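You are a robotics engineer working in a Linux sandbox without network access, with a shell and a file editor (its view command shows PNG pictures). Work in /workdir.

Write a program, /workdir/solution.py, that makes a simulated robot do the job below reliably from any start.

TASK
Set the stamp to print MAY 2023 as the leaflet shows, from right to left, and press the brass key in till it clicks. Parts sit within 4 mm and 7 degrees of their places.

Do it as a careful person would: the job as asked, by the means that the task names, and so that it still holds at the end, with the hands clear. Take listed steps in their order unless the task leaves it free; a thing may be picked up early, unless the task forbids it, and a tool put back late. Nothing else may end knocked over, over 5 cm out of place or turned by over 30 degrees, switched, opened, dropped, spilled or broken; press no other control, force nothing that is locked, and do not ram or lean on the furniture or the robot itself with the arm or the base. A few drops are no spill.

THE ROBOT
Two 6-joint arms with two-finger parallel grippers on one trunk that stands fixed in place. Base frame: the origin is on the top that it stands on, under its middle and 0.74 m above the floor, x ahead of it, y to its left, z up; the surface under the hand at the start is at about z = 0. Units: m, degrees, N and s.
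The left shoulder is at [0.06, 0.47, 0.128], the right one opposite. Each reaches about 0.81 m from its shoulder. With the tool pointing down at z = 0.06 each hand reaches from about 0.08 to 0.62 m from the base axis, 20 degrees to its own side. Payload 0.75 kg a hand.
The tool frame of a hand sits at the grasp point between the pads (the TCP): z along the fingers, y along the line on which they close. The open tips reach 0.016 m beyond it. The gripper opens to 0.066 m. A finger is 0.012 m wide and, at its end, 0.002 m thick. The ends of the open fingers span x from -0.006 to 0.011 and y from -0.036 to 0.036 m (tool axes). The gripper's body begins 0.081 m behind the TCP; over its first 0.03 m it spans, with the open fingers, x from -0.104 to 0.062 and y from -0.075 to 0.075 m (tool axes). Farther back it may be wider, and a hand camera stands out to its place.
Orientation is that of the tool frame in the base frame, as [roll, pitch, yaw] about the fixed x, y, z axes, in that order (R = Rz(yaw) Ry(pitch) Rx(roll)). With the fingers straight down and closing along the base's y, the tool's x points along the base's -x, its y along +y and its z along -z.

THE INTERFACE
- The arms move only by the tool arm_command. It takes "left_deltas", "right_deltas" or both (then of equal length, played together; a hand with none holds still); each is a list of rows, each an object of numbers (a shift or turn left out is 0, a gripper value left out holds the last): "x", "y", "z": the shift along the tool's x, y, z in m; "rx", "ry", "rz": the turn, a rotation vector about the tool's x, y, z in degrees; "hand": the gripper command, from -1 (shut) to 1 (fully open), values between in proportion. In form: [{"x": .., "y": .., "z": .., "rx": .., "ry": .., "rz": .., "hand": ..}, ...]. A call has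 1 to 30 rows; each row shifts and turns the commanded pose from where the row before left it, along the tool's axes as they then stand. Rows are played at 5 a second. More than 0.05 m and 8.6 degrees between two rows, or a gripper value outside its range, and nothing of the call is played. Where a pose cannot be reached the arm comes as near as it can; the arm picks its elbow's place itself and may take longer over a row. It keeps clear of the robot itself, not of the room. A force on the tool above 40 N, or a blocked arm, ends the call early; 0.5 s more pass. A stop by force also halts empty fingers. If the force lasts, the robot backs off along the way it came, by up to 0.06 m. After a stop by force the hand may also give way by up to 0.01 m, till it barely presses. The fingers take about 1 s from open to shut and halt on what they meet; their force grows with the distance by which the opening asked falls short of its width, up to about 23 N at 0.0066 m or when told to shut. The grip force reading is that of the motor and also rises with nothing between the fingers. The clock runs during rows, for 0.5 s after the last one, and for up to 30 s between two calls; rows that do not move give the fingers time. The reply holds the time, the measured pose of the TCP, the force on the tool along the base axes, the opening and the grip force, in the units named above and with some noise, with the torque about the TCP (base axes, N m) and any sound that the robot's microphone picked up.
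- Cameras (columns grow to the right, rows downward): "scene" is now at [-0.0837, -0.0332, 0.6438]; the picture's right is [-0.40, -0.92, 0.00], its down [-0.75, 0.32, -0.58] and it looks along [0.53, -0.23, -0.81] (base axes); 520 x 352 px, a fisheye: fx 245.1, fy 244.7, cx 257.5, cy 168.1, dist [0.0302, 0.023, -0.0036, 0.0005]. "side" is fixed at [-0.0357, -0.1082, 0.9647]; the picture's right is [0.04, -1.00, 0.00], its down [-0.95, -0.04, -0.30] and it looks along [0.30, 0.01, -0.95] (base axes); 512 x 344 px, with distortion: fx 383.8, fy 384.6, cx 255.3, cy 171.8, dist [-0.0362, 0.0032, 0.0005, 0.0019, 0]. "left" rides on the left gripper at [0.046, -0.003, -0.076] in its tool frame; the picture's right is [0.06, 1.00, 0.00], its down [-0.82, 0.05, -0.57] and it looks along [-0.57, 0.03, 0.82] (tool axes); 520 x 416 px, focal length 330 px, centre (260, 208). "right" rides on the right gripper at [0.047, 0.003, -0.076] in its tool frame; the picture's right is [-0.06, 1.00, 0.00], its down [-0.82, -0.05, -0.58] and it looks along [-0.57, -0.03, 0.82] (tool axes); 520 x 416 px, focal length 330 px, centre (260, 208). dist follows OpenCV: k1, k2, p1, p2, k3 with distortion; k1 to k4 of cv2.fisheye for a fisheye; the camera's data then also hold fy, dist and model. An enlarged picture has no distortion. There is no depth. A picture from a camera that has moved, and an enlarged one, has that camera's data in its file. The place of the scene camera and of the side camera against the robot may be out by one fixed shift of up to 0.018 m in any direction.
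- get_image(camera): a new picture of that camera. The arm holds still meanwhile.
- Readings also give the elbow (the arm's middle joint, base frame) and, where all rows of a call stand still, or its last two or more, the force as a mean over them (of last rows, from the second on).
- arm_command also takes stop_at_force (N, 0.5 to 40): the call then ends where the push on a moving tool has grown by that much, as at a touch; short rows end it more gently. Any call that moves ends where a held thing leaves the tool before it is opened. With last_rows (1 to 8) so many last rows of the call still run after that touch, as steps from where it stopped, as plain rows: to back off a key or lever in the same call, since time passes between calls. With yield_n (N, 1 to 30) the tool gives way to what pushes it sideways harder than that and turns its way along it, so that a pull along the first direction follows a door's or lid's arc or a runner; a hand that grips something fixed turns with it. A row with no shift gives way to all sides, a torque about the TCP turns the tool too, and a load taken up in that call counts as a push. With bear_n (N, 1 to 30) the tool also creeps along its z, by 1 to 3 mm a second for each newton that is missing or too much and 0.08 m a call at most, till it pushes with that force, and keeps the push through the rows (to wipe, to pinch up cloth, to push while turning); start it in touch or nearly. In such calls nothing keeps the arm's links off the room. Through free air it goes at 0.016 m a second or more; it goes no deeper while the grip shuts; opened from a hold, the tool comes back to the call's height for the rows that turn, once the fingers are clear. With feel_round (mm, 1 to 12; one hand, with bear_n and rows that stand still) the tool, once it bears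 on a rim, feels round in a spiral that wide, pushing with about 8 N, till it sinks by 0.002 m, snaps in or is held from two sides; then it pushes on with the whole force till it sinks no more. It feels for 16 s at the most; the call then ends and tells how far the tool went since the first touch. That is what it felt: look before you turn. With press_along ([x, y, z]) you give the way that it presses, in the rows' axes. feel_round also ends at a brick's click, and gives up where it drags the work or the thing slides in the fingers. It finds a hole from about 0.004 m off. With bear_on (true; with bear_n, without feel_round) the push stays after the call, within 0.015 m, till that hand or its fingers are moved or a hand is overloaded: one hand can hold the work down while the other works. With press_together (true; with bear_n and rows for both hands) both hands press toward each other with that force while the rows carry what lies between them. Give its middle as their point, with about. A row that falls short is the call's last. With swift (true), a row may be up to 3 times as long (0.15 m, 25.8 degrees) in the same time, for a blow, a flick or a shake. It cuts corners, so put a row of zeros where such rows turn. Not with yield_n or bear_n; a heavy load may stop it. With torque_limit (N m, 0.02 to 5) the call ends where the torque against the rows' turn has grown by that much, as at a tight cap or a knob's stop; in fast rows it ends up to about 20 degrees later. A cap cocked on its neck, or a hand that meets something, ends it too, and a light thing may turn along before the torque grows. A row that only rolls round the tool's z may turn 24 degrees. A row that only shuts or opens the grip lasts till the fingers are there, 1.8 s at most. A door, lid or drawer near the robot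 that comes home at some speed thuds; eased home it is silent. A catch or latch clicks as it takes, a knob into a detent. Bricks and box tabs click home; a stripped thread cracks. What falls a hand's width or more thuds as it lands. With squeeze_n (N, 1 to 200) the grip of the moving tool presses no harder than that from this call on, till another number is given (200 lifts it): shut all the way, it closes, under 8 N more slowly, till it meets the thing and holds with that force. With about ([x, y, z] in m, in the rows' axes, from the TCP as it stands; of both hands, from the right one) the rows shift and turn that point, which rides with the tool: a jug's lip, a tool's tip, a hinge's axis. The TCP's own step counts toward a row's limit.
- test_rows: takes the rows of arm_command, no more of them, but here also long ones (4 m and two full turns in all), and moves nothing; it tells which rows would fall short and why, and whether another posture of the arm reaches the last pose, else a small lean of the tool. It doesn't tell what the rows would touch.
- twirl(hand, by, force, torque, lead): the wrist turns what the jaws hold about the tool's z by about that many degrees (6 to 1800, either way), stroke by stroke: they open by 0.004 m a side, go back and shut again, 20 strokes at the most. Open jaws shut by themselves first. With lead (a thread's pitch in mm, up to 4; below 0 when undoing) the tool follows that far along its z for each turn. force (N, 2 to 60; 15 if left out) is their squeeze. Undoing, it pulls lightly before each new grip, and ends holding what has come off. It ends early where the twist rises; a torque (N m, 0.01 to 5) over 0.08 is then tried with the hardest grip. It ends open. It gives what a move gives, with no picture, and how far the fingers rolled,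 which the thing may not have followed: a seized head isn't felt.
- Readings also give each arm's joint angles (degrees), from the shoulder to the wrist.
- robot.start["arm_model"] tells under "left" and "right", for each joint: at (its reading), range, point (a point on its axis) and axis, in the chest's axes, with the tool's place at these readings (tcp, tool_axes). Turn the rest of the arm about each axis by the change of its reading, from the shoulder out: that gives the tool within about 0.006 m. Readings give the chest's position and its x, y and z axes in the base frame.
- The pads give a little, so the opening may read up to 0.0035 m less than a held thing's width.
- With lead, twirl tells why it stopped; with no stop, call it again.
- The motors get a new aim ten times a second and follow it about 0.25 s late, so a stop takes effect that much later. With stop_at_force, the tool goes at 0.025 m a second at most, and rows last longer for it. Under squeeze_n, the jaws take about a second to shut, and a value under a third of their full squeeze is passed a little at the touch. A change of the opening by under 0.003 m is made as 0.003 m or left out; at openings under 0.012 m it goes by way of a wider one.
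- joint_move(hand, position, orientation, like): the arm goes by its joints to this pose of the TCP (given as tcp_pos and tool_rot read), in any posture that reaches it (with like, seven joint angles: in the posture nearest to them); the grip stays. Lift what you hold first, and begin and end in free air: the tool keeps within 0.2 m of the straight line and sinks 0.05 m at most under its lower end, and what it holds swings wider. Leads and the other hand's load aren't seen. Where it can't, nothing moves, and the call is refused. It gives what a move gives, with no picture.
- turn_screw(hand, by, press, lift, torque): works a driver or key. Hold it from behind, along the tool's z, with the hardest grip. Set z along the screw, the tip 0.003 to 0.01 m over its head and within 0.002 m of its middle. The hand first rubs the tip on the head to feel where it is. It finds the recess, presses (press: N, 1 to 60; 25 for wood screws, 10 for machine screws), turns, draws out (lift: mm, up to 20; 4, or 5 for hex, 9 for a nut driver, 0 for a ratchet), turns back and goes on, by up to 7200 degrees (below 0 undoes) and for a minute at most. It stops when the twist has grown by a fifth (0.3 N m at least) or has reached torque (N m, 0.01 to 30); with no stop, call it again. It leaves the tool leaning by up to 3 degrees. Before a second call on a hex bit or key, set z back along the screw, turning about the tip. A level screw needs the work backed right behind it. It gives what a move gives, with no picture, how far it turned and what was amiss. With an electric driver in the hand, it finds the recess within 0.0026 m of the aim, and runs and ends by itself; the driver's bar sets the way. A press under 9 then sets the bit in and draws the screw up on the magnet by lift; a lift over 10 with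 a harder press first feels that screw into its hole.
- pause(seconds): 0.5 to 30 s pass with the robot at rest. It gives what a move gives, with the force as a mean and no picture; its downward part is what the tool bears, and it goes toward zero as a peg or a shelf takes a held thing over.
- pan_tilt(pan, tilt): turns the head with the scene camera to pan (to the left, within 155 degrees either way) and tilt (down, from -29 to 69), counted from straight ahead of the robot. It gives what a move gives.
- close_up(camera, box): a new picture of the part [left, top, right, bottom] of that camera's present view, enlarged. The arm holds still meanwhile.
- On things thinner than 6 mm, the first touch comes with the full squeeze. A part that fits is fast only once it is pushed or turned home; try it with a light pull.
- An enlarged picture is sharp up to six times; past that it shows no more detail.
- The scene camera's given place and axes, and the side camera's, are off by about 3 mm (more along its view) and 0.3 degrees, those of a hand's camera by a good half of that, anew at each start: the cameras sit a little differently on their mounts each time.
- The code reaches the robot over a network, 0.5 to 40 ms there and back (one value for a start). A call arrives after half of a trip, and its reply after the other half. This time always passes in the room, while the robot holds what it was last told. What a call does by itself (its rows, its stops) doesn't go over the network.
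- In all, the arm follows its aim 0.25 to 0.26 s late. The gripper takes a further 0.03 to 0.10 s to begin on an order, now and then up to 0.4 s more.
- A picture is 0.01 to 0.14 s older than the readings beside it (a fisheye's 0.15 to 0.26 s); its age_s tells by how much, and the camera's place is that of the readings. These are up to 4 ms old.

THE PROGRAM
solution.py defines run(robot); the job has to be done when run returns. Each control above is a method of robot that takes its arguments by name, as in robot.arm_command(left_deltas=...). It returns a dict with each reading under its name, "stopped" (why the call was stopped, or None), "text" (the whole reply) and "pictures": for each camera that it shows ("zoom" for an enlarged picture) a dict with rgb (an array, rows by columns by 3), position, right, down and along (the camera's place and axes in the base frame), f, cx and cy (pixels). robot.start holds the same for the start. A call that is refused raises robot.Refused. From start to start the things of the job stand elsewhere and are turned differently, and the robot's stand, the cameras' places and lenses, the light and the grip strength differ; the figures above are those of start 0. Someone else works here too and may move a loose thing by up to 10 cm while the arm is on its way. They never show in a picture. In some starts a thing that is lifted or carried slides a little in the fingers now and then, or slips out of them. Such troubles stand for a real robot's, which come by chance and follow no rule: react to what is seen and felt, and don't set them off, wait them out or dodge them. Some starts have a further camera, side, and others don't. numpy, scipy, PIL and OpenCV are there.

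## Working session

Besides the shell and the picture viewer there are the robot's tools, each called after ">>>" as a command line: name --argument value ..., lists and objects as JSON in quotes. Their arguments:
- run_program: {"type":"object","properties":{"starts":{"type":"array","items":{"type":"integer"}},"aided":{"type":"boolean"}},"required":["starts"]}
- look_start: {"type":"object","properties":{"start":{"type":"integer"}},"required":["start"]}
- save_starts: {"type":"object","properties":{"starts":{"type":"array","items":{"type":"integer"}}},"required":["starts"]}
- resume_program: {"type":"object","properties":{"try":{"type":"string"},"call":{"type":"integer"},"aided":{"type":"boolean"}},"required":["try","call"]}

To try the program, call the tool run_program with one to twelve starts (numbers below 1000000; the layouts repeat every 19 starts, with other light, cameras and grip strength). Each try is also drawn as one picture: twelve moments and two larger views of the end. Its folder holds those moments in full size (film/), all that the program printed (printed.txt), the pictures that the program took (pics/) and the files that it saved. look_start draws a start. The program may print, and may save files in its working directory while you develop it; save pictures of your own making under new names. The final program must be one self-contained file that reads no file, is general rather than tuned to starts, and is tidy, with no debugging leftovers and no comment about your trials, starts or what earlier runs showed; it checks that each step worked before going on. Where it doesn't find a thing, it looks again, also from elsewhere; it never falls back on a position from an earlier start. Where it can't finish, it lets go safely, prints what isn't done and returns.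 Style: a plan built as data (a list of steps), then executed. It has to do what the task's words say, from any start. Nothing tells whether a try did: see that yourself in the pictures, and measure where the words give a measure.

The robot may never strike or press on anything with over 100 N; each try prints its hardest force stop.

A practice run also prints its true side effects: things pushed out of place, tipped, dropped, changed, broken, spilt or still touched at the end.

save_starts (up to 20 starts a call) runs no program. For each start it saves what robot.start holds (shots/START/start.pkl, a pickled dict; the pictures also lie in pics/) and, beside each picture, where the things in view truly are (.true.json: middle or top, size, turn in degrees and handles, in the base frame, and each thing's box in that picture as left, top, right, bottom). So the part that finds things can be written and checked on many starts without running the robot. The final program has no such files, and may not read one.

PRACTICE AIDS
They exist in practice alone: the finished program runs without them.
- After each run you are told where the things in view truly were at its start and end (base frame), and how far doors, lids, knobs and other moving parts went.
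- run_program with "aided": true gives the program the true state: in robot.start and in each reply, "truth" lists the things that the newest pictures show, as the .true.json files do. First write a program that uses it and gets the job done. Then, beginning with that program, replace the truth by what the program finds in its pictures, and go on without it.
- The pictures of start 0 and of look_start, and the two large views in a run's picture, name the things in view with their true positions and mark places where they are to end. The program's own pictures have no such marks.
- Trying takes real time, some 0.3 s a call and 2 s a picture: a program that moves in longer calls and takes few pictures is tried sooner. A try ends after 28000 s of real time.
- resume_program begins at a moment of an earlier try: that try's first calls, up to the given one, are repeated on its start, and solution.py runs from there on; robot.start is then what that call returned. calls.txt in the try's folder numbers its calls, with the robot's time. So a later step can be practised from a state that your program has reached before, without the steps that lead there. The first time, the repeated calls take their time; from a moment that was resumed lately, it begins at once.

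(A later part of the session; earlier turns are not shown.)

```bash
cd /workdir/dev; cat p6_arm.py p7_plan.py
```

```text
# ---------------------------------------------------------------- the arms

JOINT_LOW = np.array([-76.3, -60, 8, -110, 12, -173]) * DEG
JOINT_HIGH = np.array([76.3, 80, 160, 110, 123, 173]) * DEG
JOINT_EASE = np.array([2.5, 10, 15, 30, 15, 10]) * DEG
COLUMN = ((0.094, 0.048, 0.029), (0.03, 0.095, 0.04))      # radius, height and berth of the arm's foot and waist
SAG = np.array([0, 1.15, 0.25, 0, 0, 0]) * DEG      # how far the joints hang below their command
STIFFNESS = np.array([43, 200, 200, 10, 37, 10])      # N m a radian
# What the readings may be out by: the six joints, the shoulder's pose and the camera's pose on the hand.
FIRST_DOUBT = np.diag(np.r_[[2.5 * DEG] * 6, np.array([12, 12, 3]) * MM, [0.5 * DEG] * 3, [2 * MM] * 3, [0.25 * DEG] * 3] ** 2)
WOBBLE = spread(0.4, 0.1)
Sighting = namedtuple("Sighting", "joints camera weight")


class Setback(Exception):
    """Something went wrong that a fresh look and another attempt may mend."""


class Arm:
    """One arm in the bench frame. Each picture of its camera refines the model of its readings' errors."""

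    def __init__(self, robot, side):
        self.robot, self.side = robot, side
        model = robot.start["arm_model"][side]
        points = np.vstack([np.array(model["point"])[1::2], model["tcp"]])
        self.shoulder = pose(points[0] + robot.start["chest position"])
        self.links = np.linalg.norm(np.diff(points, axis=0), axis=1)
        self.note(robot.start)
        self.aim = self.joints
        self.mounts = [inverse(self.shoulder @ self.chain(self.joints)) @ camera_pose(robot.start["pictures"][side])]
        self.fingers, self.fingers_seen = inverse(self.mounts[0]) @ TIP, 0.0
        self.base, self.fix = np.eye(4), np.eye(4)
        self.give = 1.1 * MM        # by how much the opening reads less than the width of what is held
        self.errors, self.doubt, self.sightings, self.tint = np.zeros(18), FIRST_DOUBT, [], None

    # Kinematics

    def chain(self, joints):
        """The tool's pose from the shoulder."""
        q = np.moveaxis(joints, -1, 0)
        upper, fore, hand = (pose(length * Z) for length in self.links)
        return spin(2, q[0]) @ spin(1, q[1]) @ upper @ spin(1, q[2]) @ fore @ spin(2, q[3]) @ spin(1, q[4]) @ spin(2, q[5]) @ hand

    def solve(self, T):
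        """The joints, elbow up, that give the tool this pose from the shoulder."""
        upper, fore, hand = self.links
        x, y, z = np.moveaxis(T[..., :3, 3] - hand * T[..., :3, 2], -1, 0)
        elbow = np.arccos(np.clip((x * x + y * y + z * z - upper ** 2 - fore ** 2) / (2 * upper * fore), -1, 1))
        waist = np.arctan2(y, x)
        lift = np.arctan2(np.hypot(x, y), z) - np.arctan2(fore * np.sin(elbow), upper + fore * np.cos(elbow))
        W = spin(1, -lift - elbow) @ spin(2, -waist) @ T
        return np.stack([waist, lift, elbow, np.arctan2(W[..., 1, 2], W[..., 0, 2]),
                         np.arccos(np.clip(W[..., 2, 2], -1, 1)), np.arctan2(W[..., 2, 1], -W[..., 2, 0])], -1)

    @property
    def mount(self):
        first = self.mounts[0]
        return nudged(first, np.mean([twist_between(first, mount) for mount in self.mounts], 0))

    def ends(self, errors):
        """The true poses of the shoulder on the bench and of the camera on the hand."""
        return nudged(self.base @ self.shoulder, errors[6:12]), nudged(TIP @ inverse(self.fingers), errors[12:])

    def camera_at(self, joints, errors):
        root, mount = self.ends(errors)
        return root @ self.chain(joints + errors[:6]) @ mount

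    def tip_at(self, joints):
        return self.fix @ self.camera_at(joints, self.errors) @ self.fingers

    def joints_for(self, tips):
        root, mount = self.ends(self.errors)
        return self.solve(inverse(self.fix @ root) @ tips @ inverse(mount @ self.fingers)) - self.errors[:6]

    def strain(self, tips):
        """The cost of these poses for nearing the joints' limits or the arm's own column."""
        joints = self.joints_for(tips)
        room = np.minimum(joints - JOINT_LOW, JOINT_HIGH - joints) / JOINT_EASE
        cost = 0.5 * penalty(room, 0, 1).sum(-1)
        folded = joints[..., 2] > 100 * DEG
        points = carry(self.chain(joints[folded] - SAG) @ TIP, np.vstack([BODY, finger_points(36 * MM, (0, 20))]))
        radius, z = np.hypot(points[..., 0], points[..., 1]), points[..., 2] + self.shoulder[2, 3]
        gaps = [np.hypot(np.maximum(radius - wide, 0), np.maximum(z - high, 0)) - berth for wide, high, berth in COLUMN]
        cost[folded] += 2 * penalty(np.min(gaps, (0, -1)), -6 * MM, 20 * MM)
        return cost

    @property
    def tip(self):
        return self.tip_at(self.joints)

    # Calibration

    def bench_seen(self, joints, cameras):
        """Where the model puts the bench for each true camera pose, as twists, and their slopes by the errors."""
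        twists = []
        for errors in self.errors + np.vstack([np.zeros(18), 1e-5 * np.eye(18)]):
            T = self.camera_at(joints, errors) @ inverse(cameras)
            twists.append(np.c_[T[:, :3, 3], turn_vector(T[:, :3, :3])])
        return twists[0], np.stack(twists[1:] - twists[0], -1) / 1e-5

    def calibrate(self):
        joints, cameras, weights = map(np.array, zip(*self.sightings))
        prior = inverse(FIRST_DOUBT)
        for round_ in range(5):
            twists, slopes = self.bench_seen(joints, cameras)
            misfit = twists[:, None] @ weights @ twists[..., None] * bool(round_)
            pull = np.swapaxes(slopes, 1, 2) @ weights / (1 + misfit / 20)
            self.doubt = inverse(prior + (pull @ slopes).sum(0))
            self.errors = self.errors - self.doubt @ (prior @ self.errors + (pull @ twists[..., None]).sum(0)[:, 0])

    def see(self, screens=(), held=None):
        """A picture from the hand, placed by the edges of the bench. A held part is given in the tip frame."""
        picture = self.robot.get_image(camera=self.side)["pictures"][self.side]
        self.mounts.append(inverse(self.shoulder @ self.chain(self.joints)) @ camera_pose(picture))
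        joints = self.solve(inverse(self.shoulder) @ camera_pose(picture) @ inverse(self.mount))
        if self.fingers_seen < 0.96 and self.opening > FULL_OPENING - MM:
            self.find_fingers(picture)
        view = View(picture, self.camera_at(joints, self.errors))
        hide_fingers(view, view.T @ self.fingers, self.opening)
        if held:
            cover(view.blind, view, Box(view.T @ self.fingers @ held.T, held.size + 6 * MM))
        slopes = self.bench_seen(joints[None], view.T[None])[1][0]
        wobble = lever(-view.eye) @ WOBBLE @ lever(-view.eye).T
        fit = locate_bench(view, slopes @ self.doubt @ slopes.T + wobble, screens)
        view.T = inverse(fit.T) @ view.T
        if fit.support > 0.4:
            self.sightings.append(Sighting(joints, view.T, fit.information @ inverse(np.eye(6) + wobble @ fit.information)))
            self.calibrate()
            self.fix = view.T @ inverse(self.camera_at(joints, self.errors))
        self.joints = joints
        if self.tint is None:
            self.tint = slate_tint(view)
        return self.finish(picture)

    def finish(self, picture):
        view = View(picture, self.tip @ inverse(self.fingers))
        hide_fingers(view, self.tip, self.opening)
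        if self.tint is not None:
            view.log -= self.tint
        return view

    def zoom(self, view, point, radius):
        """An enlargement of the picture just taken, round a point."""
        half = radius * view.f / view.depth(point)
        middle = np.clip(view.project(point), half, view.size - half)
        box = [int(edge) for edge in np.r_[middle - half, middle + half]]
        return self.finish(self.robot.close_up(camera=self.side, box=box)["pictures"]["zoom"])

    def find_fingers(self, picture):
        """Measures where the open fingers end, as seen from the camera."""
        view, model, fits = View(picture, inverse(self.fingers)), finger_model(self.opening), []
        for farther in np.arange(-10, 11, 2.5) * MM:
            T = pose(farther * unit(-view.eye))
            shift = view.T[:3, :2] @ best_shift(view, T, model, 20) * view.depth(T[:3, 3]) / view.f
            fits.append(align([view], shifted(T, shift), model, spread(2.5, 0.1), [4, 3, 2, 2]))
        fit = max(fits, key=lambda fit: fit.support)
        if fit.support > max(self.fingers_seen, 0.85):
            self.fingers, self.fingers_seen = self.fingers @ fit.T, fit.support

    # Motion

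    def note(self, reply):
        turned = Rotation.from_euler("xyz", reply[self.side + "_tool_rot"], degrees=True).as_matrix()
        self.joints = self.solve(inverse(self.shoulder) @ pose(reply[self.side + "_tcp_pos"], turned))
        self.opening = reply[self.side + "_opening"]
        self.force = np.array(reply[self.side + "_contact_force"])
        self.reply = reply

    def rows(self, path):
        """The rows that take the command through these joint angles."""
        poses = self.chain(np.vstack([self.aim, path]))
        steps = inverse(poses[:-1]) @ poses[1:]
        values = np.c_[steps[:, :3, 3], turn_vector(steps[:, :3, :3]) / DEG]
        return [dict(zip(("x", "y", "z", "rx", "ry", "rz"), row)) for row in values.tolist()]

    def command(self, rows, **options):
        self.note(self.robot.arm_command(**{self.side + "_deltas": rows}, **options))
        return self.reply["stopped"]

    def paced(self, path, stride):
        """A path of joint angles from the present command, cut into even rows that start and end gently."""
        path = np.vstack([self.aim, path])
        steps = np.array([list(row.values()) for row in self.rows(path[1:])])
        effort = np.maximum(np.linalg.norm(steps[:, :3], axis=1) / stride, np.linalg.norm(steps[:, 3:], axis=1) / 7.5)
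        way = np.r_[0, np.cumsum(effort + 1e-9)]
        count = np.arange(int(way[-1] + 2.9) if way[-1] > 0.3 else 1)
        marks = np.cumsum(np.minimum(np.minimum(0.5 + 0.4 * count, 0.25 + 0.4 * count[::-1]), 1))
        return np.stack([np.interp(marks / marks[-1] * way[-1], way, angles) for angles in path.T], 1)

    def follow(self, path, stride):
        path = self.paced(path, stride)
        for piece in np.array_split(path, -(-len(path) // 30)):
            stopped = self.command(self.rows(piece))
            self.aim = piece[-1]
            if stopped:
                self.back_off()
                raise Setback(f"the {self.side} arm was stopped: {stopped}")

    def shift(self, twist, stride=15 * MM):
        """Moves the command straight by as much as the tip is to move."""
        path = self.joints_for(np.array([nudged(self.tip, share * twist) for share in np.linspace(0, 1, 9)]))
        self.follow(path[1:] - path[0] + self.aim, stride)

    def rise(self, height=HOVER):
        self.shift(np.r_[0, 0, max(height - self.tip[2, 3], 0) + 10 * MM, 0, 0, 0], 25 * MM)

    def settle(self, goal, across, above=1 * MM, below=1.5 * MM, tries=10):
        """Brings the tip to a pose by the readings, within across (in x and y) of it. Tells whether it got there."""
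        for attempt in range(tries + 1):
            miss = twist_between(self.tip, goal)
            off = np.r_[np.abs(miss[:2]) > across, not -above < miss[2] < below, [np.linalg.norm(miss[3:]) > 1 * DEG] * 3]
            if attempt == tries or not off.any():
                return not off.any()
            self.shift(miss * np.where(off, 0.85, [0.5, 0.5, 0, 0.5, 0.5, 0.5]))

    def bear(self, force, goal):
        """Adds to the downward push of the tip by flexing each joint as that force would, and steers it back over a goal."""
        slopes = (self.tip_at(self.joints + 1e-5 * np.eye(6))[:, 2, 3] - self.tip[2, 3]) / 1e-5
        back = self.joints_for(nudged(self.tip, twist_between(self.tip, goal) * [1, 1, 0, 1, 1, 1])) - self.joints
        self.follow([self.aim + back - slopes * force / STIFFNESS], 6 * MM)

    def route(self, start, goal, terrain):
        """Commands for the joints from those at start to a pose, arching over what stands between."""
        tips = self.tip_at(np.linspace(start, self.joints_for(goal), 41))
        arch = np.sin(np.linspace(0, np.pi, 41)) ** 0.5
        lack = np.maximum((10 + 20 * arch) * MM - terrain.headroom(tips, LOADED_HAND), 0)
        lack = sliding_window_view(np.pad(lack, 4), 9).max(1)
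        tips[:, 2, 3] += np.convolve(np.pad(lack, 2, "edge"), np.ones(5) / 5, "valid")
        return self.joints_for(np.concatenate([tips, goal[None]])) - SAG

    def travel(self, goal, terrain):
        self.follow(self.route(self.aim + SAG, goal, terrain), 40 * MM)

    def can_visit(self, goal, terrain, opening):
        """Asks the robot whether it can go over a pose and down to it."""
        path = np.vstack([self.route(self.aim + SAG, raised(goal), terrain)[::3], self.joints_for(goal) - SAG])
        rows = [dict(row, hand=grip_for(opening)) for row in self.rows(path)]
        return "every row is in reach" in self.robot.test_rows(**{self.side + "_deltas": rows})

    def open_to(self, opening):
        """Opens or shuts the fingers."""
        self.command([{"hand": grip_for(opening)}])

    def go_by_joints(self, joints):
        T = self.shoulder @ self.chain(joints)
        angles = Rotation.from_matrix(T[:3, :3]).as_euler("xyz", degrees=True)
        self.note(self.robot.joint_move(hand=self.side, position=T[:3, 3].tolist(), orientation=angles.tolist()))
        self.aim = joints

    def back_off(self):
        """Lifts the hand after a call that did not run as commanded, and commands it afresh from there."""
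        up = self.tip[2, :3] * np.clip(HOVER + 15 * MM - self.tip[2, 3], 10 * MM, 0.12) / 4
        self.command([dict(zip("xyz", up.tolist()))] * 4)
        self.go_by_joints(self.joints - SAG)

    @property
    def rest(self):
        """The joints at which the arm is out of the way."""
        return self.solve(inverse(self.shoulder) @ pose([0.28, np.copysign(0.44, self.shoulder[1, 3]), 0.27]) @ spin(1, np.pi))


# ---------------------------------------------------------------- choosing grips and places to regrip
# A grip is the pose of the hand's tip in the part's frame: one of the directions, shifted by one of the offsets.

LEANS, YAWS = np.arange(-55, 56, 5) * DEG, np.arange(0, 360, 15) * DEG
HAND_POSES = spin(2, YAWS)[:, None] @ spin(1, np.pi + LEANS)
AXES = np.vstack([np.eye(3), -np.eye(3)])
DIRECTIONS = np.concatenate([pose(axes=next(R for R in SQUARE_TURNS if R[:, 1] @ axis > 0.5)) @ spin(1, np.arange(0, 360, 5) * DEG)
                             for axis in AXES])
OFFSETS = np.array([pose([x * MM, 0, z * MM]) for x in range(-7, 8) for z in np.arange(-7.5, 7, 1.5)])
RESTS = np.array([spin(2, YAWS) @ pose(axes=next(R for R in SQUARE_TURNS if R[2] @ axis > 0.5)) for axis in AXES])
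ROW_TOP = FLOOR + BLOCK_HEIGHT + RELIEF
FINGER_OUTLINE = np.vstack([finger_section(back * MM, 0, 1)[[0, 3]] for back in range(0, 36, 2)])
TRANSFER = 2.5      # the cost of picking a part up once more
Choice = namedtuple("Choice", "cost arm grip opening")


def face_up(T):
    """Which of the axes of a part at rest points up."""
    return int(np.argmax(AXES @ T[2, :3]))


def hand_costs(arm, tips, terrain):
    """The cost of coming down to these poses, for all but the ends of the fingers."""
    lean = np.arccos(np.clip(-tips[..., 2, 2], -1, 1))
    cost = 0.4 * (lean / (45 * DEG)) ** 2 + np.maximum(arm.strain(tips), arm.strain(raised(tips)))
    return cost + penalty(terrain.headroom(tips, BODY), 4 * MM, 16 * MM)


def hold_costs(size, grips):
    """The cost of grips for how little of the pads lies on the part, and how far from its middle."""
    backs, widths = np.meshgrid(np.arange(1, 26, 2) * MM, np.arange(-8, 11, 1.5) * MM)
    on_pad = (widths > -5.15 * MM - 0.15 * backs) & (widths < 5.15 * MM + 0.235 * backs)
    pad = np.stack([widths, 0 * backs, -backs], -1)[on_pad]
    touch = (np.abs(carry(np.float32(grips), np.float32(pad))) < size / 2).all(-1)
    middle = carry(grips, (touch @ pad / np.maximum(touch.sum(-1, keepdims=True), 1))[..., None, :])[..., 0, :]
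    return 1.5 * penalty(3.0 * touch.sum(-1), 25, 170) + 0.3 * (np.linalg.norm(middle, axis=-1) / (8 * MM)) ** 2


def floor_room(size, up, grips):
    """How far the fingers' ends stay above the surface on which the part rests with this axis up."""
    return (carry(grips, FINGER_OUTLINE[:2]) @ up).min(-1) + np.abs(up) @ size / 2


def slot_room(tips, slot):
    """How far the fingers stay above the rails, and from the part on the right."""
    points = carry(tips, FINGER_OUTLINE)
    beside = np.maximum(points[..., 1] - slot.place[1] + slot.size[1] / 2, points[..., 2] - ROW_TOP - 2 * MM)
    return points[..., 2].min(-1) - RAIL_TOP, beside.min(-1)


def usable(R):
    """Whether the fingers close level and point down steeply enough."""
    return (np.abs(R[..., 2, 1]) < 0.15) & (R[..., 2, 2] < -np.cos(LEANS[-1] + 2 * DEG))


def free_places(obstacles):
    """Places on the slate with room to set a part down, spread out."""
    places = grid(np.arange(-60, 125, 10) * MM, np.arange(-250, 255, 10) * MM, SLATE_TOP).reshape(-1, 3)
    room = np.minimum(np.min([box.distance(places + 5 * MM * Z) for box in obstacles], 0), 60 * MM)
    merit = np.where(room > 34 * MM, room - 0.1 * np.abs(places[:, 1]), -np.inf)
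    chosen = []
    while len(chosen) < 18 and merit.max() > -np.inf:
        chosen.append(places[merit.argmax()])
        merit[np.linalg.norm(places - chosen[-1], axis=1) < 55 * MM] = -np.inf
    return np.array(chosen)


class Planner:
    """The cheapest way to get one part into its slot, by way of the slate where it has to be turned or handed over.

    A part goes into the slot only from standing upright, where its character can be read.
    """

    def __init__(self, arms, slot, terrain, obstacles):
        self.arms, self.slot, self.terrain, self.obstacles = arms, slot, terrain, obstacles
        size = slot.size
        flips = [np.eye(4), spin(2, np.pi), spin(0, np.pi), spin(1, np.pi)]
        self.slots = slot.T @ np.array(flips[:4 if slot.name in PLAIN else 2 if slot.name == "0" else 1])
        self.upright = np.abs(AXES[:, 2]) > 0.5 if slot.name in PLAIN else AXES[:, 2] > 0.5
        self.grips = DIRECTIONS[:, None] @ OFFSETS
        self.hold = hold_costs(size, self.grips)
        self.floor = np.array([penalty(floor_room(size, up, self.grips), 1.5 * MM, 4.5 * MM) for up in AXES])
        self.insert = np.full((len(arms),) + self.hold.shape, np.inf)
        apt = (self.hold < np.inf) & usable(self.slots[:, None] @ DIRECTIONS).any(0)[:, None]
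        self.insert[:, apt] = [self.insert_costs(arm, self.grips[apt], 1).min(0) for arm in arms]
        places = free_places(obstacles)
        self.rests = np.array([[shifted(rest, place + np.abs(up) @ size / 2 * Z) for up, rest in zip(AXES, RESTS)]
                               for place in places])
        R = (RESTS[:, :, None] @ DIRECTIONS)[..., :3, :3]
        yaw = np.round(np.arctan2(-R[..., 0, 1], R[..., 1, 1]) / YAWS[1]).astype(int) % len(YAWS)
        lean = np.clip(np.round((np.arctan2(R[..., 2, 0], -R[..., 2, 2]) - LEANS[0]) / (5 * DEG)), 0, len(LEANS) - 1).astype(int)
        tips = np.array([shifted(HAND_POSES, place + 6 * MM * Z) for place in places])
        reach = np.array([np.where(usable(R), hand_costs(arm, tips, terrain)[:, yaw, lean], np.inf) for arm in arms])
        self.values = np.full(self.rests.shape[:3], np.inf)       # by place, face up and yaw
        for _ in range(4):
            stage = (reach + self.values[..., None]).min((1, 3))
            self.stage = (stage[..., None] + self.floor).min(1) + TRANSFER
            take = np.stack([self.grip_costs(face).min(-1) for face in range(6)], 1)
            self.values = (reach + take[:, None, :, None]).min((0, -1))

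    def insert_costs(self, arm, grips, margin):
        """By pose of the slot and grip, the cost of setting the part; margin 1 leaves room for a grip that comes out amiss."""
        tips = self.slots[:, None] @ grips
        over, beside = slot_room(tips, self.slot)
        costs = penalty(over, (0.3 + 1.2 * margin) * MM, 4.5 * MM) + 1.5 * penalty(beside, (margin - 0.3) * MM, 3 * MM)
        good = (costs < np.inf) & usable(tips) & (np.abs(tips[..., 0, 1]) > 0.5)
        costs[good] += 2 * hand_costs(arm, shifted(tips[good], 2 * MM * margin * Y), self.terrain)
        return np.where(good, costs, np.inf)

    def grip_costs(self, face):
        """By arm, direction and offset, the cost from gripping a part that rests with this face up to the end."""
        return self.hold + self.floor[face] + (np.minimum(self.stage, self.insert) if self.upright[face] else self.stage)

    def choices(self, part):
        """Ways to pick the part up, the best first, one for each arm and direction."""
        tips = part.T @ DIRECTIONS
        ways = np.flatnonzero(usable(tips))
        near = [box for box in self.obstacles + [SLATE] if box.distance(part.place) < 50 * MM
                and box.corners()[:, 2].max() > level_of(part.place) + MM]
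        found = []
        for arm, costs in zip(self.arms, self.grip_costs(face_up(part.T))):
            for way, reach in zip(ways, hand_costs(arm, shifted(tips[ways], -2 * MM * Z), self.terrain)):
                found.append((reach + costs[way].min(), arm, way, costs[way]))
        ready = []
        for bound, arm, way, costs in sorted(found, key=lambda f: f[0]) + [(np.inf,) * 4]:
            ready.sort(key=lambda choice: choice.cost)
            while ready and ready[0].cost < bound:
                yield ready.pop(0)
            if bound == np.inf:
                return
            grips = self.grips[way, costs < np.inf]
            tips = part.T @ grips
            costs = costs[costs < np.inf] + hand_costs(arm, tips, self.terrain)
            width = np.abs(DIRECTIONS[way, :3, 1]) @ part.size
            options = []
            for gap, extra in ((6 * MM, 0), (2.5 * MM, 0.4)):
                fingers = np.vstack([finger_points(width + 2 * g, (0, 3, 6, 10, 14, 19, 24, 30, 36)) for g in (0, gap)])
                room = np.min([box.distance(carry(tips, fingers)).min(-1) for box in near] + [np.ones(len(tips))], 0)
                total = costs + extra + 2 * penalty(room, 1 * MM, 6 * MM)
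                options.append(Choice(total.min(), arm, grips[total.argmin()], width + 2 * gap))
            ready.append(min(options, key=lambda choice: choice.cost))

    def targets(self, arm, grip, may_insert):
        """Poses to which a part in this grip can go, the best first, and whether each is the slot."""
        rests = self.rests.reshape(-1, 4, 4)
        floor = np.array([penalty(floor_room(self.slot.size, up, grip), 0, 4.5 * MM) for up in AXES])
        stage = (self.values + floor[:, None]).ravel() + TRANSFER + np.linalg.norm(rests[:, :2, 3], axis=1)
        stage += np.where(usable(rests @ grip), hand_costs(arm, rests @ grip, self.terrain), np.inf)
        insert = np.where(may_insert, self.insert_costs(arm, grip[None], 0)[:, 0], np.inf)
        poses, costs = np.concatenate([self.slots, rests]), np.r_[np.minimum(insert, np.where(insert < np.inf, TRANSFER, np.inf)), stage]
        return [(poses[i], i < len(self.slots)) for i in np.argsort(costs) if costs[i] < np.inf]


VIEW_POSES = (spin(2, YAWS)[:, None, None] @ spin(1, np.pi + np.array([-30, -15, 0, 15, 30]) * DEG)[:, None]
              @ spin(0, np.array([-30, -15, 0, 15, 30]) * DEG)).reshape(-1, 4, 4)


def viewpoints(arm, point, distance, terrain, wish):
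    """Poses of the tip from which the camera sees a point between the open fingers, the best first."""
    tips = shifted(VIEW_POSES, point) @ pose([0.3 * distance, 0, -distance])
    costs = hand_costs(arm, tips, terrain) + penalty(terrain.headroom(tips, LOADED_HAND), 15 * MM, 30 * MM) + wish(tips)
    return [tips[i] for i in np.argsort(costs) if costs[i] < np.inf]
```

```bash
cd /workdir/dev; cat p8_job.py; cat x1.py; cat dbg.py
```

```text
# ---------------------------------------------------------------- the job

NEAR_TILES = [(x, y) for x in (0.125, -0.065) for y in (0.27, 0.09, -0.09, -0.27)]
FAR_TILES = [(0.3, y) for y in (0.36, 0.18, 0, -0.18, -0.36)] + [(x, y) for x in (0.125, -0.065) for y in (0.45, -0.45)]
# Where a hand looks to learn its errors: the point (y toward its own side), and the camera's heading and slope.
CALIBRATION_VIEWS = [((0.0, 0.03), 90, 20), ((0.04, 0.03), 20, 40), ((0.05, 0.06), -50, 15),
                     ((0.09, 0.22), -80, 40), ((0.0, 0.22), 170, 25), ((0.0, 0.05), 130, 45)]


class Failure(Exception):
    """The job cannot be finished."""


def sight_lines(arm, tips, point):
    """The directions in which the camera sees a point from these poses of the tip."""
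    return unit(point - (tips @ inverse(arm.fingers))[:, :3, 3])


class Job:
    def __init__(self, robot):
        self.robot = robot
        self.arms = [Arm(robot, "right"), Arm(robot, "left")]
        self.active = None
        self.leaflet, self.loose, self.placed = [], [], []

    # What stands where

    @property
    def base(self):
        """The robot's base frame on the bench."""
        return np.mean([arm.ends(arm.errors)[0] @ inverse(arm.shoulder) for arm in self.arms], 0)

    def obstacles(self, but=None):
        parts = [part.box for part in self.loose + self.placed if part is not but]
        return [CRADLE, *HOLDER, *self.leaflet, *robot_boxes(self.base), *parts]

    def terrain(self, but=None):
        return Terrain(self.obstacles(but) + [SLATE], self.base)

    def see(self, arm, held=None):
        return arm.see([part.box for part in self.loose + self.placed], held)

    def scene_view(self, point, half=42):
        """An enlargement of the head's fisheye picture round a point of the slate's level."""
        ray = unit(carry(inverse(self.head), [*point, SLATE_TOP]))
        middle = np.array([self.lens["cx"], self.lens["cy"]]) + self.lens["f"] * np.arccos(ray[2]) * unit(ray[:2])
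        middle = np.clip(middle, half, np.array(self.lens["rgb"].shape[1::-1]) - half)
        box = [int(edge) for edge in np.r_[middle - half, middle + half]]
        return View(self.robot.close_up(camera="scene", box=box)["pictures"]["zoom"], self.head)

    def find_bench(self):
        """Finds the slate with the holder, and the leaflet behind them."""
        for arm in self.arms[::-1]:
            arm.go_by_joints(arm.rest)
        for pan, tilt in (0, 60), (-20, 52), (20, 52):
            self.robot.pan_tilt(pan=pan, tilt=tilt)
            self.lens = self.robot.get_image(camera="scene")["pictures"]["scene"]
            self.head = camera_pose(self.lens)
            overview = self.scene_view((0.28, 0.0), 160)
            self.head = inverse(find_slate(overview)) @ self.head
            views = [self.scene_view(point) for point in NEAR_TILES]
            T = align(views, np.eye(4), bench_model(), spread(15, 1), [40, 20, 10, 5, 3, 2]).T
            fit = align(views, T, bench_model(rails=True), spread(15, 1), [2, 2])
            if fit.support > 0.5:
                break
        else:
            raise Failure("the slate with the holder is not to be seen")
        self.head = inverse(fit.T) @ self.head
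        for view in views + [overview]:
            view.T = self.head
        self.tint = np.median([tint for tint in map(slate_tint, views) if tint is not None], 0)
        overview.log -= self.tint
        self.leaflet = [box for box in [find_leaflet(overview)] if box]
        base = self.head @ inverse(camera_pose(self.lens))
        middle = inverse(base)[:3, 3] * [1, 1, 0]
        for arm in self.arms:
            arm.base = spin(2, turn_vector(base[:3, :3])[2]) @ pose(-middle)

    def calibrate(self, side):
        """Lets a hand look at the bench from several sides, to learn how its readings are out."""
        arm = next(arm for arm in self.arms if arm.side == side)
        mirror = np.sign(arm.shoulder[1, 3])
        for (x, y), heading, slope in CALIBRATION_VIEWS:
            point = np.array([x, mirror * y, 0.03])
            line = (spin(2, -mirror * heading * DEG) @ spin(1, -slope * DEG))[:3, :3] @ -Z
            self.look_at(arm, point, 0.115, lambda tips: 8 * (1 - sight_lines(arm, tips, point) @ line) - 3 * tips[:, 2, 2])
        if len(arm.sightings) < 3 or arm.tint is None or not arm.fingers_seen:
            raise Failure(f"the {side} hand's camera does not find the bench and the fingers")

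    def survey(self, tiles=NEAR_TILES):
        """Finds the loose parts with the head's camera."""
        self.use(None)
        views = [self.scene_view(point) for point in tiles]
        for view in views:
            view.log -= self.tint
        self.loose = []
        self.loose = loose_parts(views, self.obstacles())

    # Moving about

    def use(self, arm):
        """Makes room for this arm by sending the other one to rest."""
        if self.active not in (None, arm):
            self.active.travel(self.active.tip_at(self.active.rest), self.terrain())
        self.active = arm

    def look_at(self, arm, point, distance, wish):
        self.use(arm)
        terrain = self.terrain()
        for tip in viewpoints(arm, point, distance, terrain, wish)[:20]:
            if arm.can_visit(tip, terrain, FULL_OPENING):
                arm.travel(tip, terrain)
                if arm.opening < FULL_OPENING - MM:
                    arm.open_to(FULL_OPENING)
                return self.see(arm)
        raise Setback(f"the {arm.side} hand has no place to look from")

    def likeliest(self, name):
        """The loose part that is most likely the named one; the bench is searched again while there is none."""
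        for tiles in (NEAR_TILES, NEAR_TILES + FAR_TILES, None):
            merits = [part.odds.get(name, -1) + 0.1 * part.upright + min(part.score - 0.35, 0) for part in self.loose]
            if merits and max(merits) > -0.3:
                return self.loose[np.argmax(merits)]
            if tiles:
                self.survey(tiles)
        raise Failure(f"no {name} is to be seen")

    def inspect(self, arm, part, near):
        """Reads a part afresh from close by, with the hand near a pose, and notes what is new round it."""
        joints = arm.joints_for(near)

        def wish(tips):
            end_on = np.abs(sight_lines(arm, tips, part.place) @ part.T[:3, 2])
            return 0.3 * np.linalg.norm(arm.joints_for(tips) - joints, axis=1) + 5 * np.maximum(0.55 - end_on, 0)
        view = self.look_at(arm, part.place, 0.085, wish)
        self.loose.remove(part)
        seen = identify(arm.zoom(view, part.place, 42 * MM), part.place, 10 * MM, self.obstacles())
        if not seen or seen.score < 0.25:
            raise Setback(f"the {part.name} is not where it was")
        if part.gauged and seen.name == part.name and abs(seen.T[:3, 0] @ part.T[:3, 2]) > 0.9:
            seen.swap_depth_and_height()
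        self.loose.append(seen)
        return seen

    # Handling a part

    def slot_for(self, name):
        """The named part in the next place of the row."""
        size = SIZES[name]
        right = -CHANNEL_END + sum(part.size[1] for part in self.placed)
        return Part(name, pose([0, right + size[1] / 2, FLOOR + size[2] / 2]))

    def planner(self, part):
        return Planner(self.arms, self.slot_for(part.name), self.terrain(part), self.obstacles(part))

    def pick(self, planner, part):
        """Picks a part up. Gives the arm, and the part in the frame of its tip."""
        for _, arm, grip, opening in itertools.islice(planner.choices(part), 30):
            self.use(arm)
            if arm.can_visit(part.T @ grip, planner.terrain, opening):
                break
        else:
            raise Failure(f"no hand can get at the {part.name}")
        arm.travel(raised(part.T @ grip), self.terrain())
        arm.open_to(opening)
        arm.settle(shifted(part.T @ grip, 30 * MM * Z), 2 * MM, 6 * MM, 6 * MM)
        view = self.see(arm)
        screens = [SLATE] + planner.obstacles
        part.T = fit_resting(view, part.T, part.size, screens, 1.5)
        if edge_score(view, part.T, part.size, screens) < 0.1:
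            raise Setback(f"the {part.name} is not where it was")
        arm.settle(part.T @ grip, 0.8 * MM)
        arm.open_to(0)
        width = np.abs(grip[:3, 1]) @ part.size
        felt = arm.opening + arm.give
        if abs(felt - width) > 1.6 * MM:
            arm.open_to(opening)
            raise Setback(f"the fingers did not shut on the {part.name}")
        if part.name not in PLAIN:
            arm.give += 0.5 * (width - felt)
        elif abs(felt - width) > abs(felt + width - DEPTH - PLAIN_HEIGHT) and not part.gauged:
            arm.open_to(opening)
            arm.rise()
            part.swap_depth_and_height()
            part.gauged = True
            return self.pick(planner, part)
        self.loose.remove(part)
        view = self.see(arm, Part(part.name, inverse(arm.tip) @ part.T))
        T = arm.tip @ between_pads(inverse(arm.tip) @ part.T)
        T = fit_resting(view, pose(T[:3, 3], part.T[:3, :3]), part.size, screens, 1)
        held = Part(part.name, between_pads(inverse(arm.tip) @ T), scored(view, part.name, T, screens).score)
        arm.rise()
        return arm, self.view_held(arm, held)

    def view_held(self, arm, held):
        """Where a held part is in the fingers now."""
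        view = self.see(arm, held)
        if arm.opening < 4 * MM:
            raise Setback(f"the {held.name} slipped out of the fingers")
        return fit_held(view, arm.tip, held, self.obstacles())

    def put(self, planner, arm, held, may_insert):
        """Takes a held part to its slot or, if this grip will not do for that, to the slate. Tells whether it is set."""
        for attempt in range(5):
            grip = inverse(held.T)
            for T, is_slot in planner.targets(arm, grip, may_insert and attempt < 3)[:30]:
                if arm.can_visit(T @ grip, planner.terrain, arm.opening):
                    break
            else:
                raise Failure(f"there is no place for the {held.name}")
            arm.travel(raised(shifted(T @ grip, 8 * MM * is_slot * Y)), planner.terrain)
            done, held = (self.insert if is_slot else self.set_down)(planner, arm, held, T)
            if done:
                return is_slot
            arm.rise()
        raise Failure(f"the {held.name} cannot be put down")

    def let_go(self, arm, held):
        arm.open_to(np.abs(held.T[1, :3]) @ held.size + 14 * MM)
        arm.rise()

    def set_down(self, planner, arm, held, T):
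        arm.settle(shifted(T @ inverse(held.T), 20 * MM * Z), 3 * MM, 6 * MM, 6 * MM)
        seen = self.view_held(arm, held)
        slid = twist_between(held.T, seen.T)
        if np.linalg.norm(slid[:3]) > 2 * MM or np.linalg.norm(slid[3:]) > 4 * DEG:
            return False, seen
        arm.settle(T @ inverse(seen.T), 3 * MM, 0.7 * MM, 3 * MM, tries=4)
        part = Part(held.name, T, 1.0)
        part.gauged = held.name in PLAIN
        self.let_go(arm, held)
        self.loose.append(part)
        return True, seen

    def insert(self, planner, arm, held, T):
        """Lowers a held part into the channel a little to the left of its place, and slides it home."""
        gap = min(3 * MM, (CHANNEL_END - T[1, 3] - held.size[1] / 2) / 2)
        over = RAIL_TOP - FLOOR + 3 * MM

        def tip(left, up, ahead=0.0):
            return shifted(T, [ahead, left, up]) @ inverse(held.T)
        arm.settle(tip(7 * MM, over + 22 * MM), 2 * MM, 5 * MM, 5 * MM)
        held = self.view_held(arm, held)
        for ahead in (0, 0, 0.7 * MM, -0.7 * MM):
            if planner.insert_costs(arm, inverse(held.T)[None], 0).min() == np.inf:
                break
            arm.settle(tip(gap + 2 * MM, over + 3 * MM), 1.5 * MM, 3 * MM, 3 * MM)
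            held = self.view_held(arm, held)
            arm.settle(tip(gap, over, ahead), np.array([0.45 * MM, gap / 2]), 3 * MM, 2 * MM, tries=6)
            for most in (over + 4 * MM, 6 * MM, 5 * MM):
                miss = twist_between(arm.tip, tip(gap, -0.5 * MM, ahead))
                if miss[2] < -1.5 * MM:
                    arm.shift(np.maximum(miss, [-1, -1, -most, -1, -1, -1]), 5 * MM)
            held = self.view_held(arm, held)
            if (arm.tip @ held.T)[2, 3] < T[2, 3] + 3.5 * MM:
                for _ in range(3):
                    arm.shift(np.r_[0, min(twist_between(arm.tip, tip(-1.5 * MM, 0))[1], 0), 0, 0, 0, 0], 3 * MM)
                self.view_held(arm, held)
                self.let_go(arm, held)
                self.placed.append(Part(held.name, T))
                self.check_last(arm)
                return True, held
        return False, held

    def check_last(self, arm):
        part = self.placed[-1]
        view = arm.zoom(self.see(arm), part.place, 42 * MM)
        screens = self.obstacles(part)
        return scored(view, part.name, fit_resting(view, part.T, part.size, screens, 1.5), screens)

    def set_part(self, name):
        """Brings the named part into the next place of the row."""
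        for _ in range(14):
            try:
                part = self.likeliest(name)
                choice = next(self.planner(part).choices(part), None)
                if choice is None:
                    raise Failure(f"no hand can get at the {name}")
                part = self.inspect(choice.arm, part, part.T @ choice.grip)
                if part.name != name and (part.upright or part.odds.get(name, -1) < -0.3):
                    continue
                planner = self.planner(part)
                arm, held = self.pick(planner, part)
                if self.put(planner, arm, held, part.upright):
                    return
            except Setback as setback:
                print(f"{setback}; looking again")
                self.active.rise()
                self.survey()
        raise Failure(f"the {name} could not be set")

    def press_key(self):
        """Pushes on the key with the shut fingertips, harder and harder, till it clicks."""
        block, key = self.placed[-2:]
        tips = shifted(HAND_POSES.reshape(-1, 4, 4), key.place + [0, 1 * MM, key.size[2] / 2])
        room = block.box.distance(carry(tips, finger_points(0, (0, 3, 6, 9)))).min(-1)
        terrain = self.terrain()
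        costs = np.array([hand_costs(arm, tips, terrain) + 0.2 * np.linalg.norm(arm.joints_for(tips) - arm.joints, axis=1)
                          for arm in self.arms]) + penalty(room, 0.5 * MM, 2 * MM) + 20 * (1 + tips[:, 2, 2])
        for k, i in zip(*np.unravel_index(np.argsort(costs, None)[:20], costs.shape)):
            arm, tip = self.arms[k], tips[i]
            self.use(arm)
            if arm.can_visit(tip, terrain, 0):
                break
        else:
            raise Failure("no hand can get at the key")
        arm.travel(raised(tip), terrain)
        arm.open_to(0)
        arm.settle(shifted(tip, 14 * MM * Z), 1.5 * MM, 4 * MM, 4 * MM)
        self.see(arm)
        arm.settle(shifted(tip, 4 * MM * Z), 0.8 * MM, 3 * MM, 3 * MM)
        arm.shift(twist_between(arm.tip, shifted(tip, -2 * MM * Z)), 4 * MM)
        for _ in range(14):
            arm.bear(2.5, tip)
            if "click" in arm.reply["text"] or arm.force[2] > 36:
                break
        arm.follow([arm.joints - SAG], 6 * MM)
        arm.rise()
        arm.open_to(FULL_OPENING)
        self.check_last(arm)

    def finish(self):
        self.use(None)


def between_pads(T):
    """The pose of a part in the tip frame as the shutting fingers leave it: midway and square between them."""
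    axis = T[:3, :3] @ AXES[np.argmax(AXES @ T[1, :3])]
    return nudged(T, np.r_[0, -T[1, 3], 0, np.cross(axis, Y)])


PLAN = [
    ("find the holder", Job.find_bench),
    ("calibrate the left hand", Job.calibrate, "left"),
    ("calibrate the right hand", Job.calibrate, "right"),
    ("find the parts", Job.survey),
    *((f"set the {name}", Job.set_part, name) for name in ROW),
    ("press the key in", Job.press_key),
    ("take the hands away", Job.finish),
]


def run(robot):
    job = Job(robot)
    for number, (title, step, *arguments) in enumerate(PLAN):
        try:
            step(job, *arguments)
        except (Failure, Setback, robot.Refused) as trouble:
            print(f"Stopped: {trouble}. Not done: {', '.join(title for title, *_ in PLAN[number:])}.")
            return
    print("The stamp is set to MAY 2023 and locked.")
def _slot(self,name): return Part(name,pose([0,58.05*MM,FLOOR+10.5*MM]))
Job.slot_for=_slot
def _press(self):
    arm=self.active;key=self.placed[-1]
    top=key.place+[0,0.5*MM,10.5*MM]
    goal=pose(top)@spin(2,-np.pi/2)@spin(1,np.pi)
    arm.open_to(0)
    arm.settle(shifted(goal,12*MM*Z),1*MM,4*MM,4*MM)
    self.see(arm)
    arm.settle(shifted(goal,3*MM*Z),.7*MM,2*MM,2*MM)
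    arm.shift(np.r_[0,0,-4*MM,0,0,0],4*MM)
    for k in range(14):
        arm.bear(2.5,goal)
        say('press',(k+1)*2.5,twist_between(goal,arm.tip)*U6,'F',arm.force,(arm.aim-arm.joints)/DEG)
        if 'click' in arm.reply['text'].lower(): say(arm.reply['text'],list(arm.reply));break
        if k%3==2: self.see(arm)
    self.see(arm)
    arm.follow([arm.joints-SAG],6*MM)
    say('relaxed',twist_between(goal,arm.tip)*U6,'F',arm.force)
    arm.rise();self.check_last(arm)
_press.__name__="press_key";Job.press_key=_press
PLAN=PLAN[:4]+[("key",Job.set_part,'key'),("press",Job.press_key),("away",Job.finish)]
import pickle,time,traceback
np.set_printoptions(precision=1,suppress=True,linewidth=200)
U6=np.array([1000]*3+[57.3]*3);LOG=[];MOVES=[];STATE={'n':0,'t':0,'truth':None,'holder':None};OUT=open('dbg.txt','w')
_print=print
def say(*a): _print(f"[{STATE['t']:.0f}s #{STATE['n']}]",*a,file=OUT,flush=True)
def print(*a): say('PRINT',*a);_print(*a)
NAMES={'letter m':'M','letter a':'A','letter y':'Y','figure two':'2','figure zero':'0','figure three':'3','letter j':'J','letter n':'N','letter u':'U','figure four':'4','blank spacer':'spacer','locking key':'key'}
def true_of(name,near):
    c=[(np.array(t['centre'])-STATE['holder'],t) for t in STATE['truth'] or [] if NAMES.get(t['name'].replace(' block',''))==name and STATE['holder'] is not None]
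    if not c: return ''
    p,t=min(c,key=lambda x:np.linalg.norm(x[0]-near))
    return f"ERR {(near-p+[0,0,0 if name in PLAIN or t.get('tilt',0)>45 else .0006])*1e3} tilt {t.get('tilt')}"
class Spy:
    def __init__(s,r): s._r=r
    def __getattr__(s,k):
        f=getattr(s._r,k)
        if k in('start','Refused'): return f
        def g(**kw):
            r=f(**kw);STATE['n']+=1;STATE['t']=r.get('t',STATE['t'])
            if r.get('truth'):
                STATE['truth']=r['truth']
                for t in r['truth']:
                    if t['name']=='type holder': STATE['holder']=np.array(t['centre'])*[1,1,0]
                    if 'four' in t['name'] and STATE['holder'] is None: STATE['holder']=np.array(t['centre'])*[1,1,0]-[.03,.235,0]
            if r.get('stopped'): say('STOPPED',r['stopped'])
            if k in('arm_command','joint_move','pause'):
                for l in r['text'].split('\n'):
                    if l and not l.startswith(('left','chest','head ','right','t:','stopped')): say('TEXT',l,[q for q in r if not q.startswith(('left','right','chest'))])
            return r
        return g
def wrap(owner,name,after):
    f=getattr(owner,name) if owner else globals()[name]
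    def g(*a,**k):
        n=STATE['n'];r=f(*a,**k);after(r,n,*a,**k);return r
    g.__name__=name
    if owner: setattr(owner,name,g)
    else: globals()[name]=g
def _see(v,n,arm,screens=(),held=None):
    LOG.append(dict(n=STATE['n'],side=arm.side,T=v.T,tip=arm.tip,opening=arm.opening,held=held and (held.name,held.T),score=held and held.score,tint=arm.tint,screens=[(b.T,b.half) for b in screens],truth=STATE['truth'],holder=STATE['holder']))
def _zoom(v,n,arm,view,point,r): LOG[-1].setdefault('zooms',[]).append((v.T,v.f,v.centre,point))
def _loc(f,n,view,cov,screens):
    d=twist_between(view.T,inverse(f.T)@view.T)*U6
    if 0<f.support<.6 or abs(d[:3]).max()>2: say('  locate',round(f.support,2),d)
def _settle(ok,n,arm,goal,*a,**k):
    if STATE['n']-n>5 or not ok: say('  settle',ok,STATE['n']-n,twist_between(arm.tip,goal)*U6)
def _ins(p,n,job,arm,part,near): say('inspect',arm.side,part.name,'->',p.name,round(p.score,2),'up',p.T[2,:3],p.place*1e3,'moved',(p.place-part.place)*1e3,{k:round(float(v),2) for k,v in p.odds.items() if -.4<v<0},true_of(p.name,p.place))
def _held(p,n,view,tip,held,screens):
    w=tip@p.T;LOG[-1]['fit']=p.T
    say('  held',p.name,f'{held.score:.2f}>{p.score:.2f}','slid',(twist_between(held.T,p.T)*U6)[[0,1,2,4]],'at',w[:3,3]*1e3,'lean',round(np.arctan2(tip[2,0],-tip[2,2])/DEG),true_of(p.name,w[:3,3]))
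def _open(r,n,arm,o):
    if o==0: say('  shut',arm.side,arm.opening,arm.reply[arm.side+'_grasp_force'])
def _follow(r,n,arm,*a): MOVES.append(dict(n=STATE['n'],t=STATE['t'],side=arm.side,aim=arm.aim,joints=arm.joints,tip=arm.tip,cmd=arm.tip_at(arm.aim+SAG),force=arm.force))
wrap(Arm,'see',_see);wrap(Arm,'zoom',_zoom);wrap(None,'locate_bench',_loc);wrap(Arm,'settle',_settle);wrap(Job,'inspect',_ins);wrap(None,'fit_held',_held);wrap(Arm,'open_to',_open);wrap(Arm,'follow',_follow)
wrap(Arm,'bear',lambda r,n,arm,f,goal:say('  bear',twist_between(goal,arm.tip)*U6,'F',arm.force))
wrap(Arm,'can_visit',lambda ok,n,arm,goal,*a:ok or say('  cannot visit',arm.joints_for(goal)/DEG))
wrap(Job,'check_last',lambda p,n,job,arm:say('CHECK',p.name,round(p.score,2),twist_between(job.slot_at(p.name),p.T)*U6 if hasattr(job,'slot_at') else twist_between(job.placed[-1].T,p.T)*U6,true_of(p.name,p.place)))
wrap(Job,'survey',lambda r,n,job,*a:say('survey',' '.join(f'{p.name}{"" if p.upright else "~"}({p.place[0]*1e3:.0f},{p.place[1]*1e3:.0f}|{p.score:.2f})' for p in job.loose)))
wrap(Job,'calibrate',lambda r,n,job,side:say('calibrated',side,job.active.errors[:6]/DEG,job.active.errors[6:12]*U6,twist_between(inverse(job.active.mounts[0])@TIP,job.active.fingers)*U6))
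PLAN=[(t,getattr(Job,f.__name__),*a) for t,f,*a in PLAN]
_run=run
def run(robot):
    t=time.time()
    try: _run(Spy(robot))
    finally:
        pickle.dump(LOG,open('log.pkl','wb'));pickle.dump(MOVES,open('moves.pkl','wb'));print('sim',round(STATE['t']),'calls',STATE['n'],'real',round(time.time()-t),'cpu',round(time.process_time()))
```

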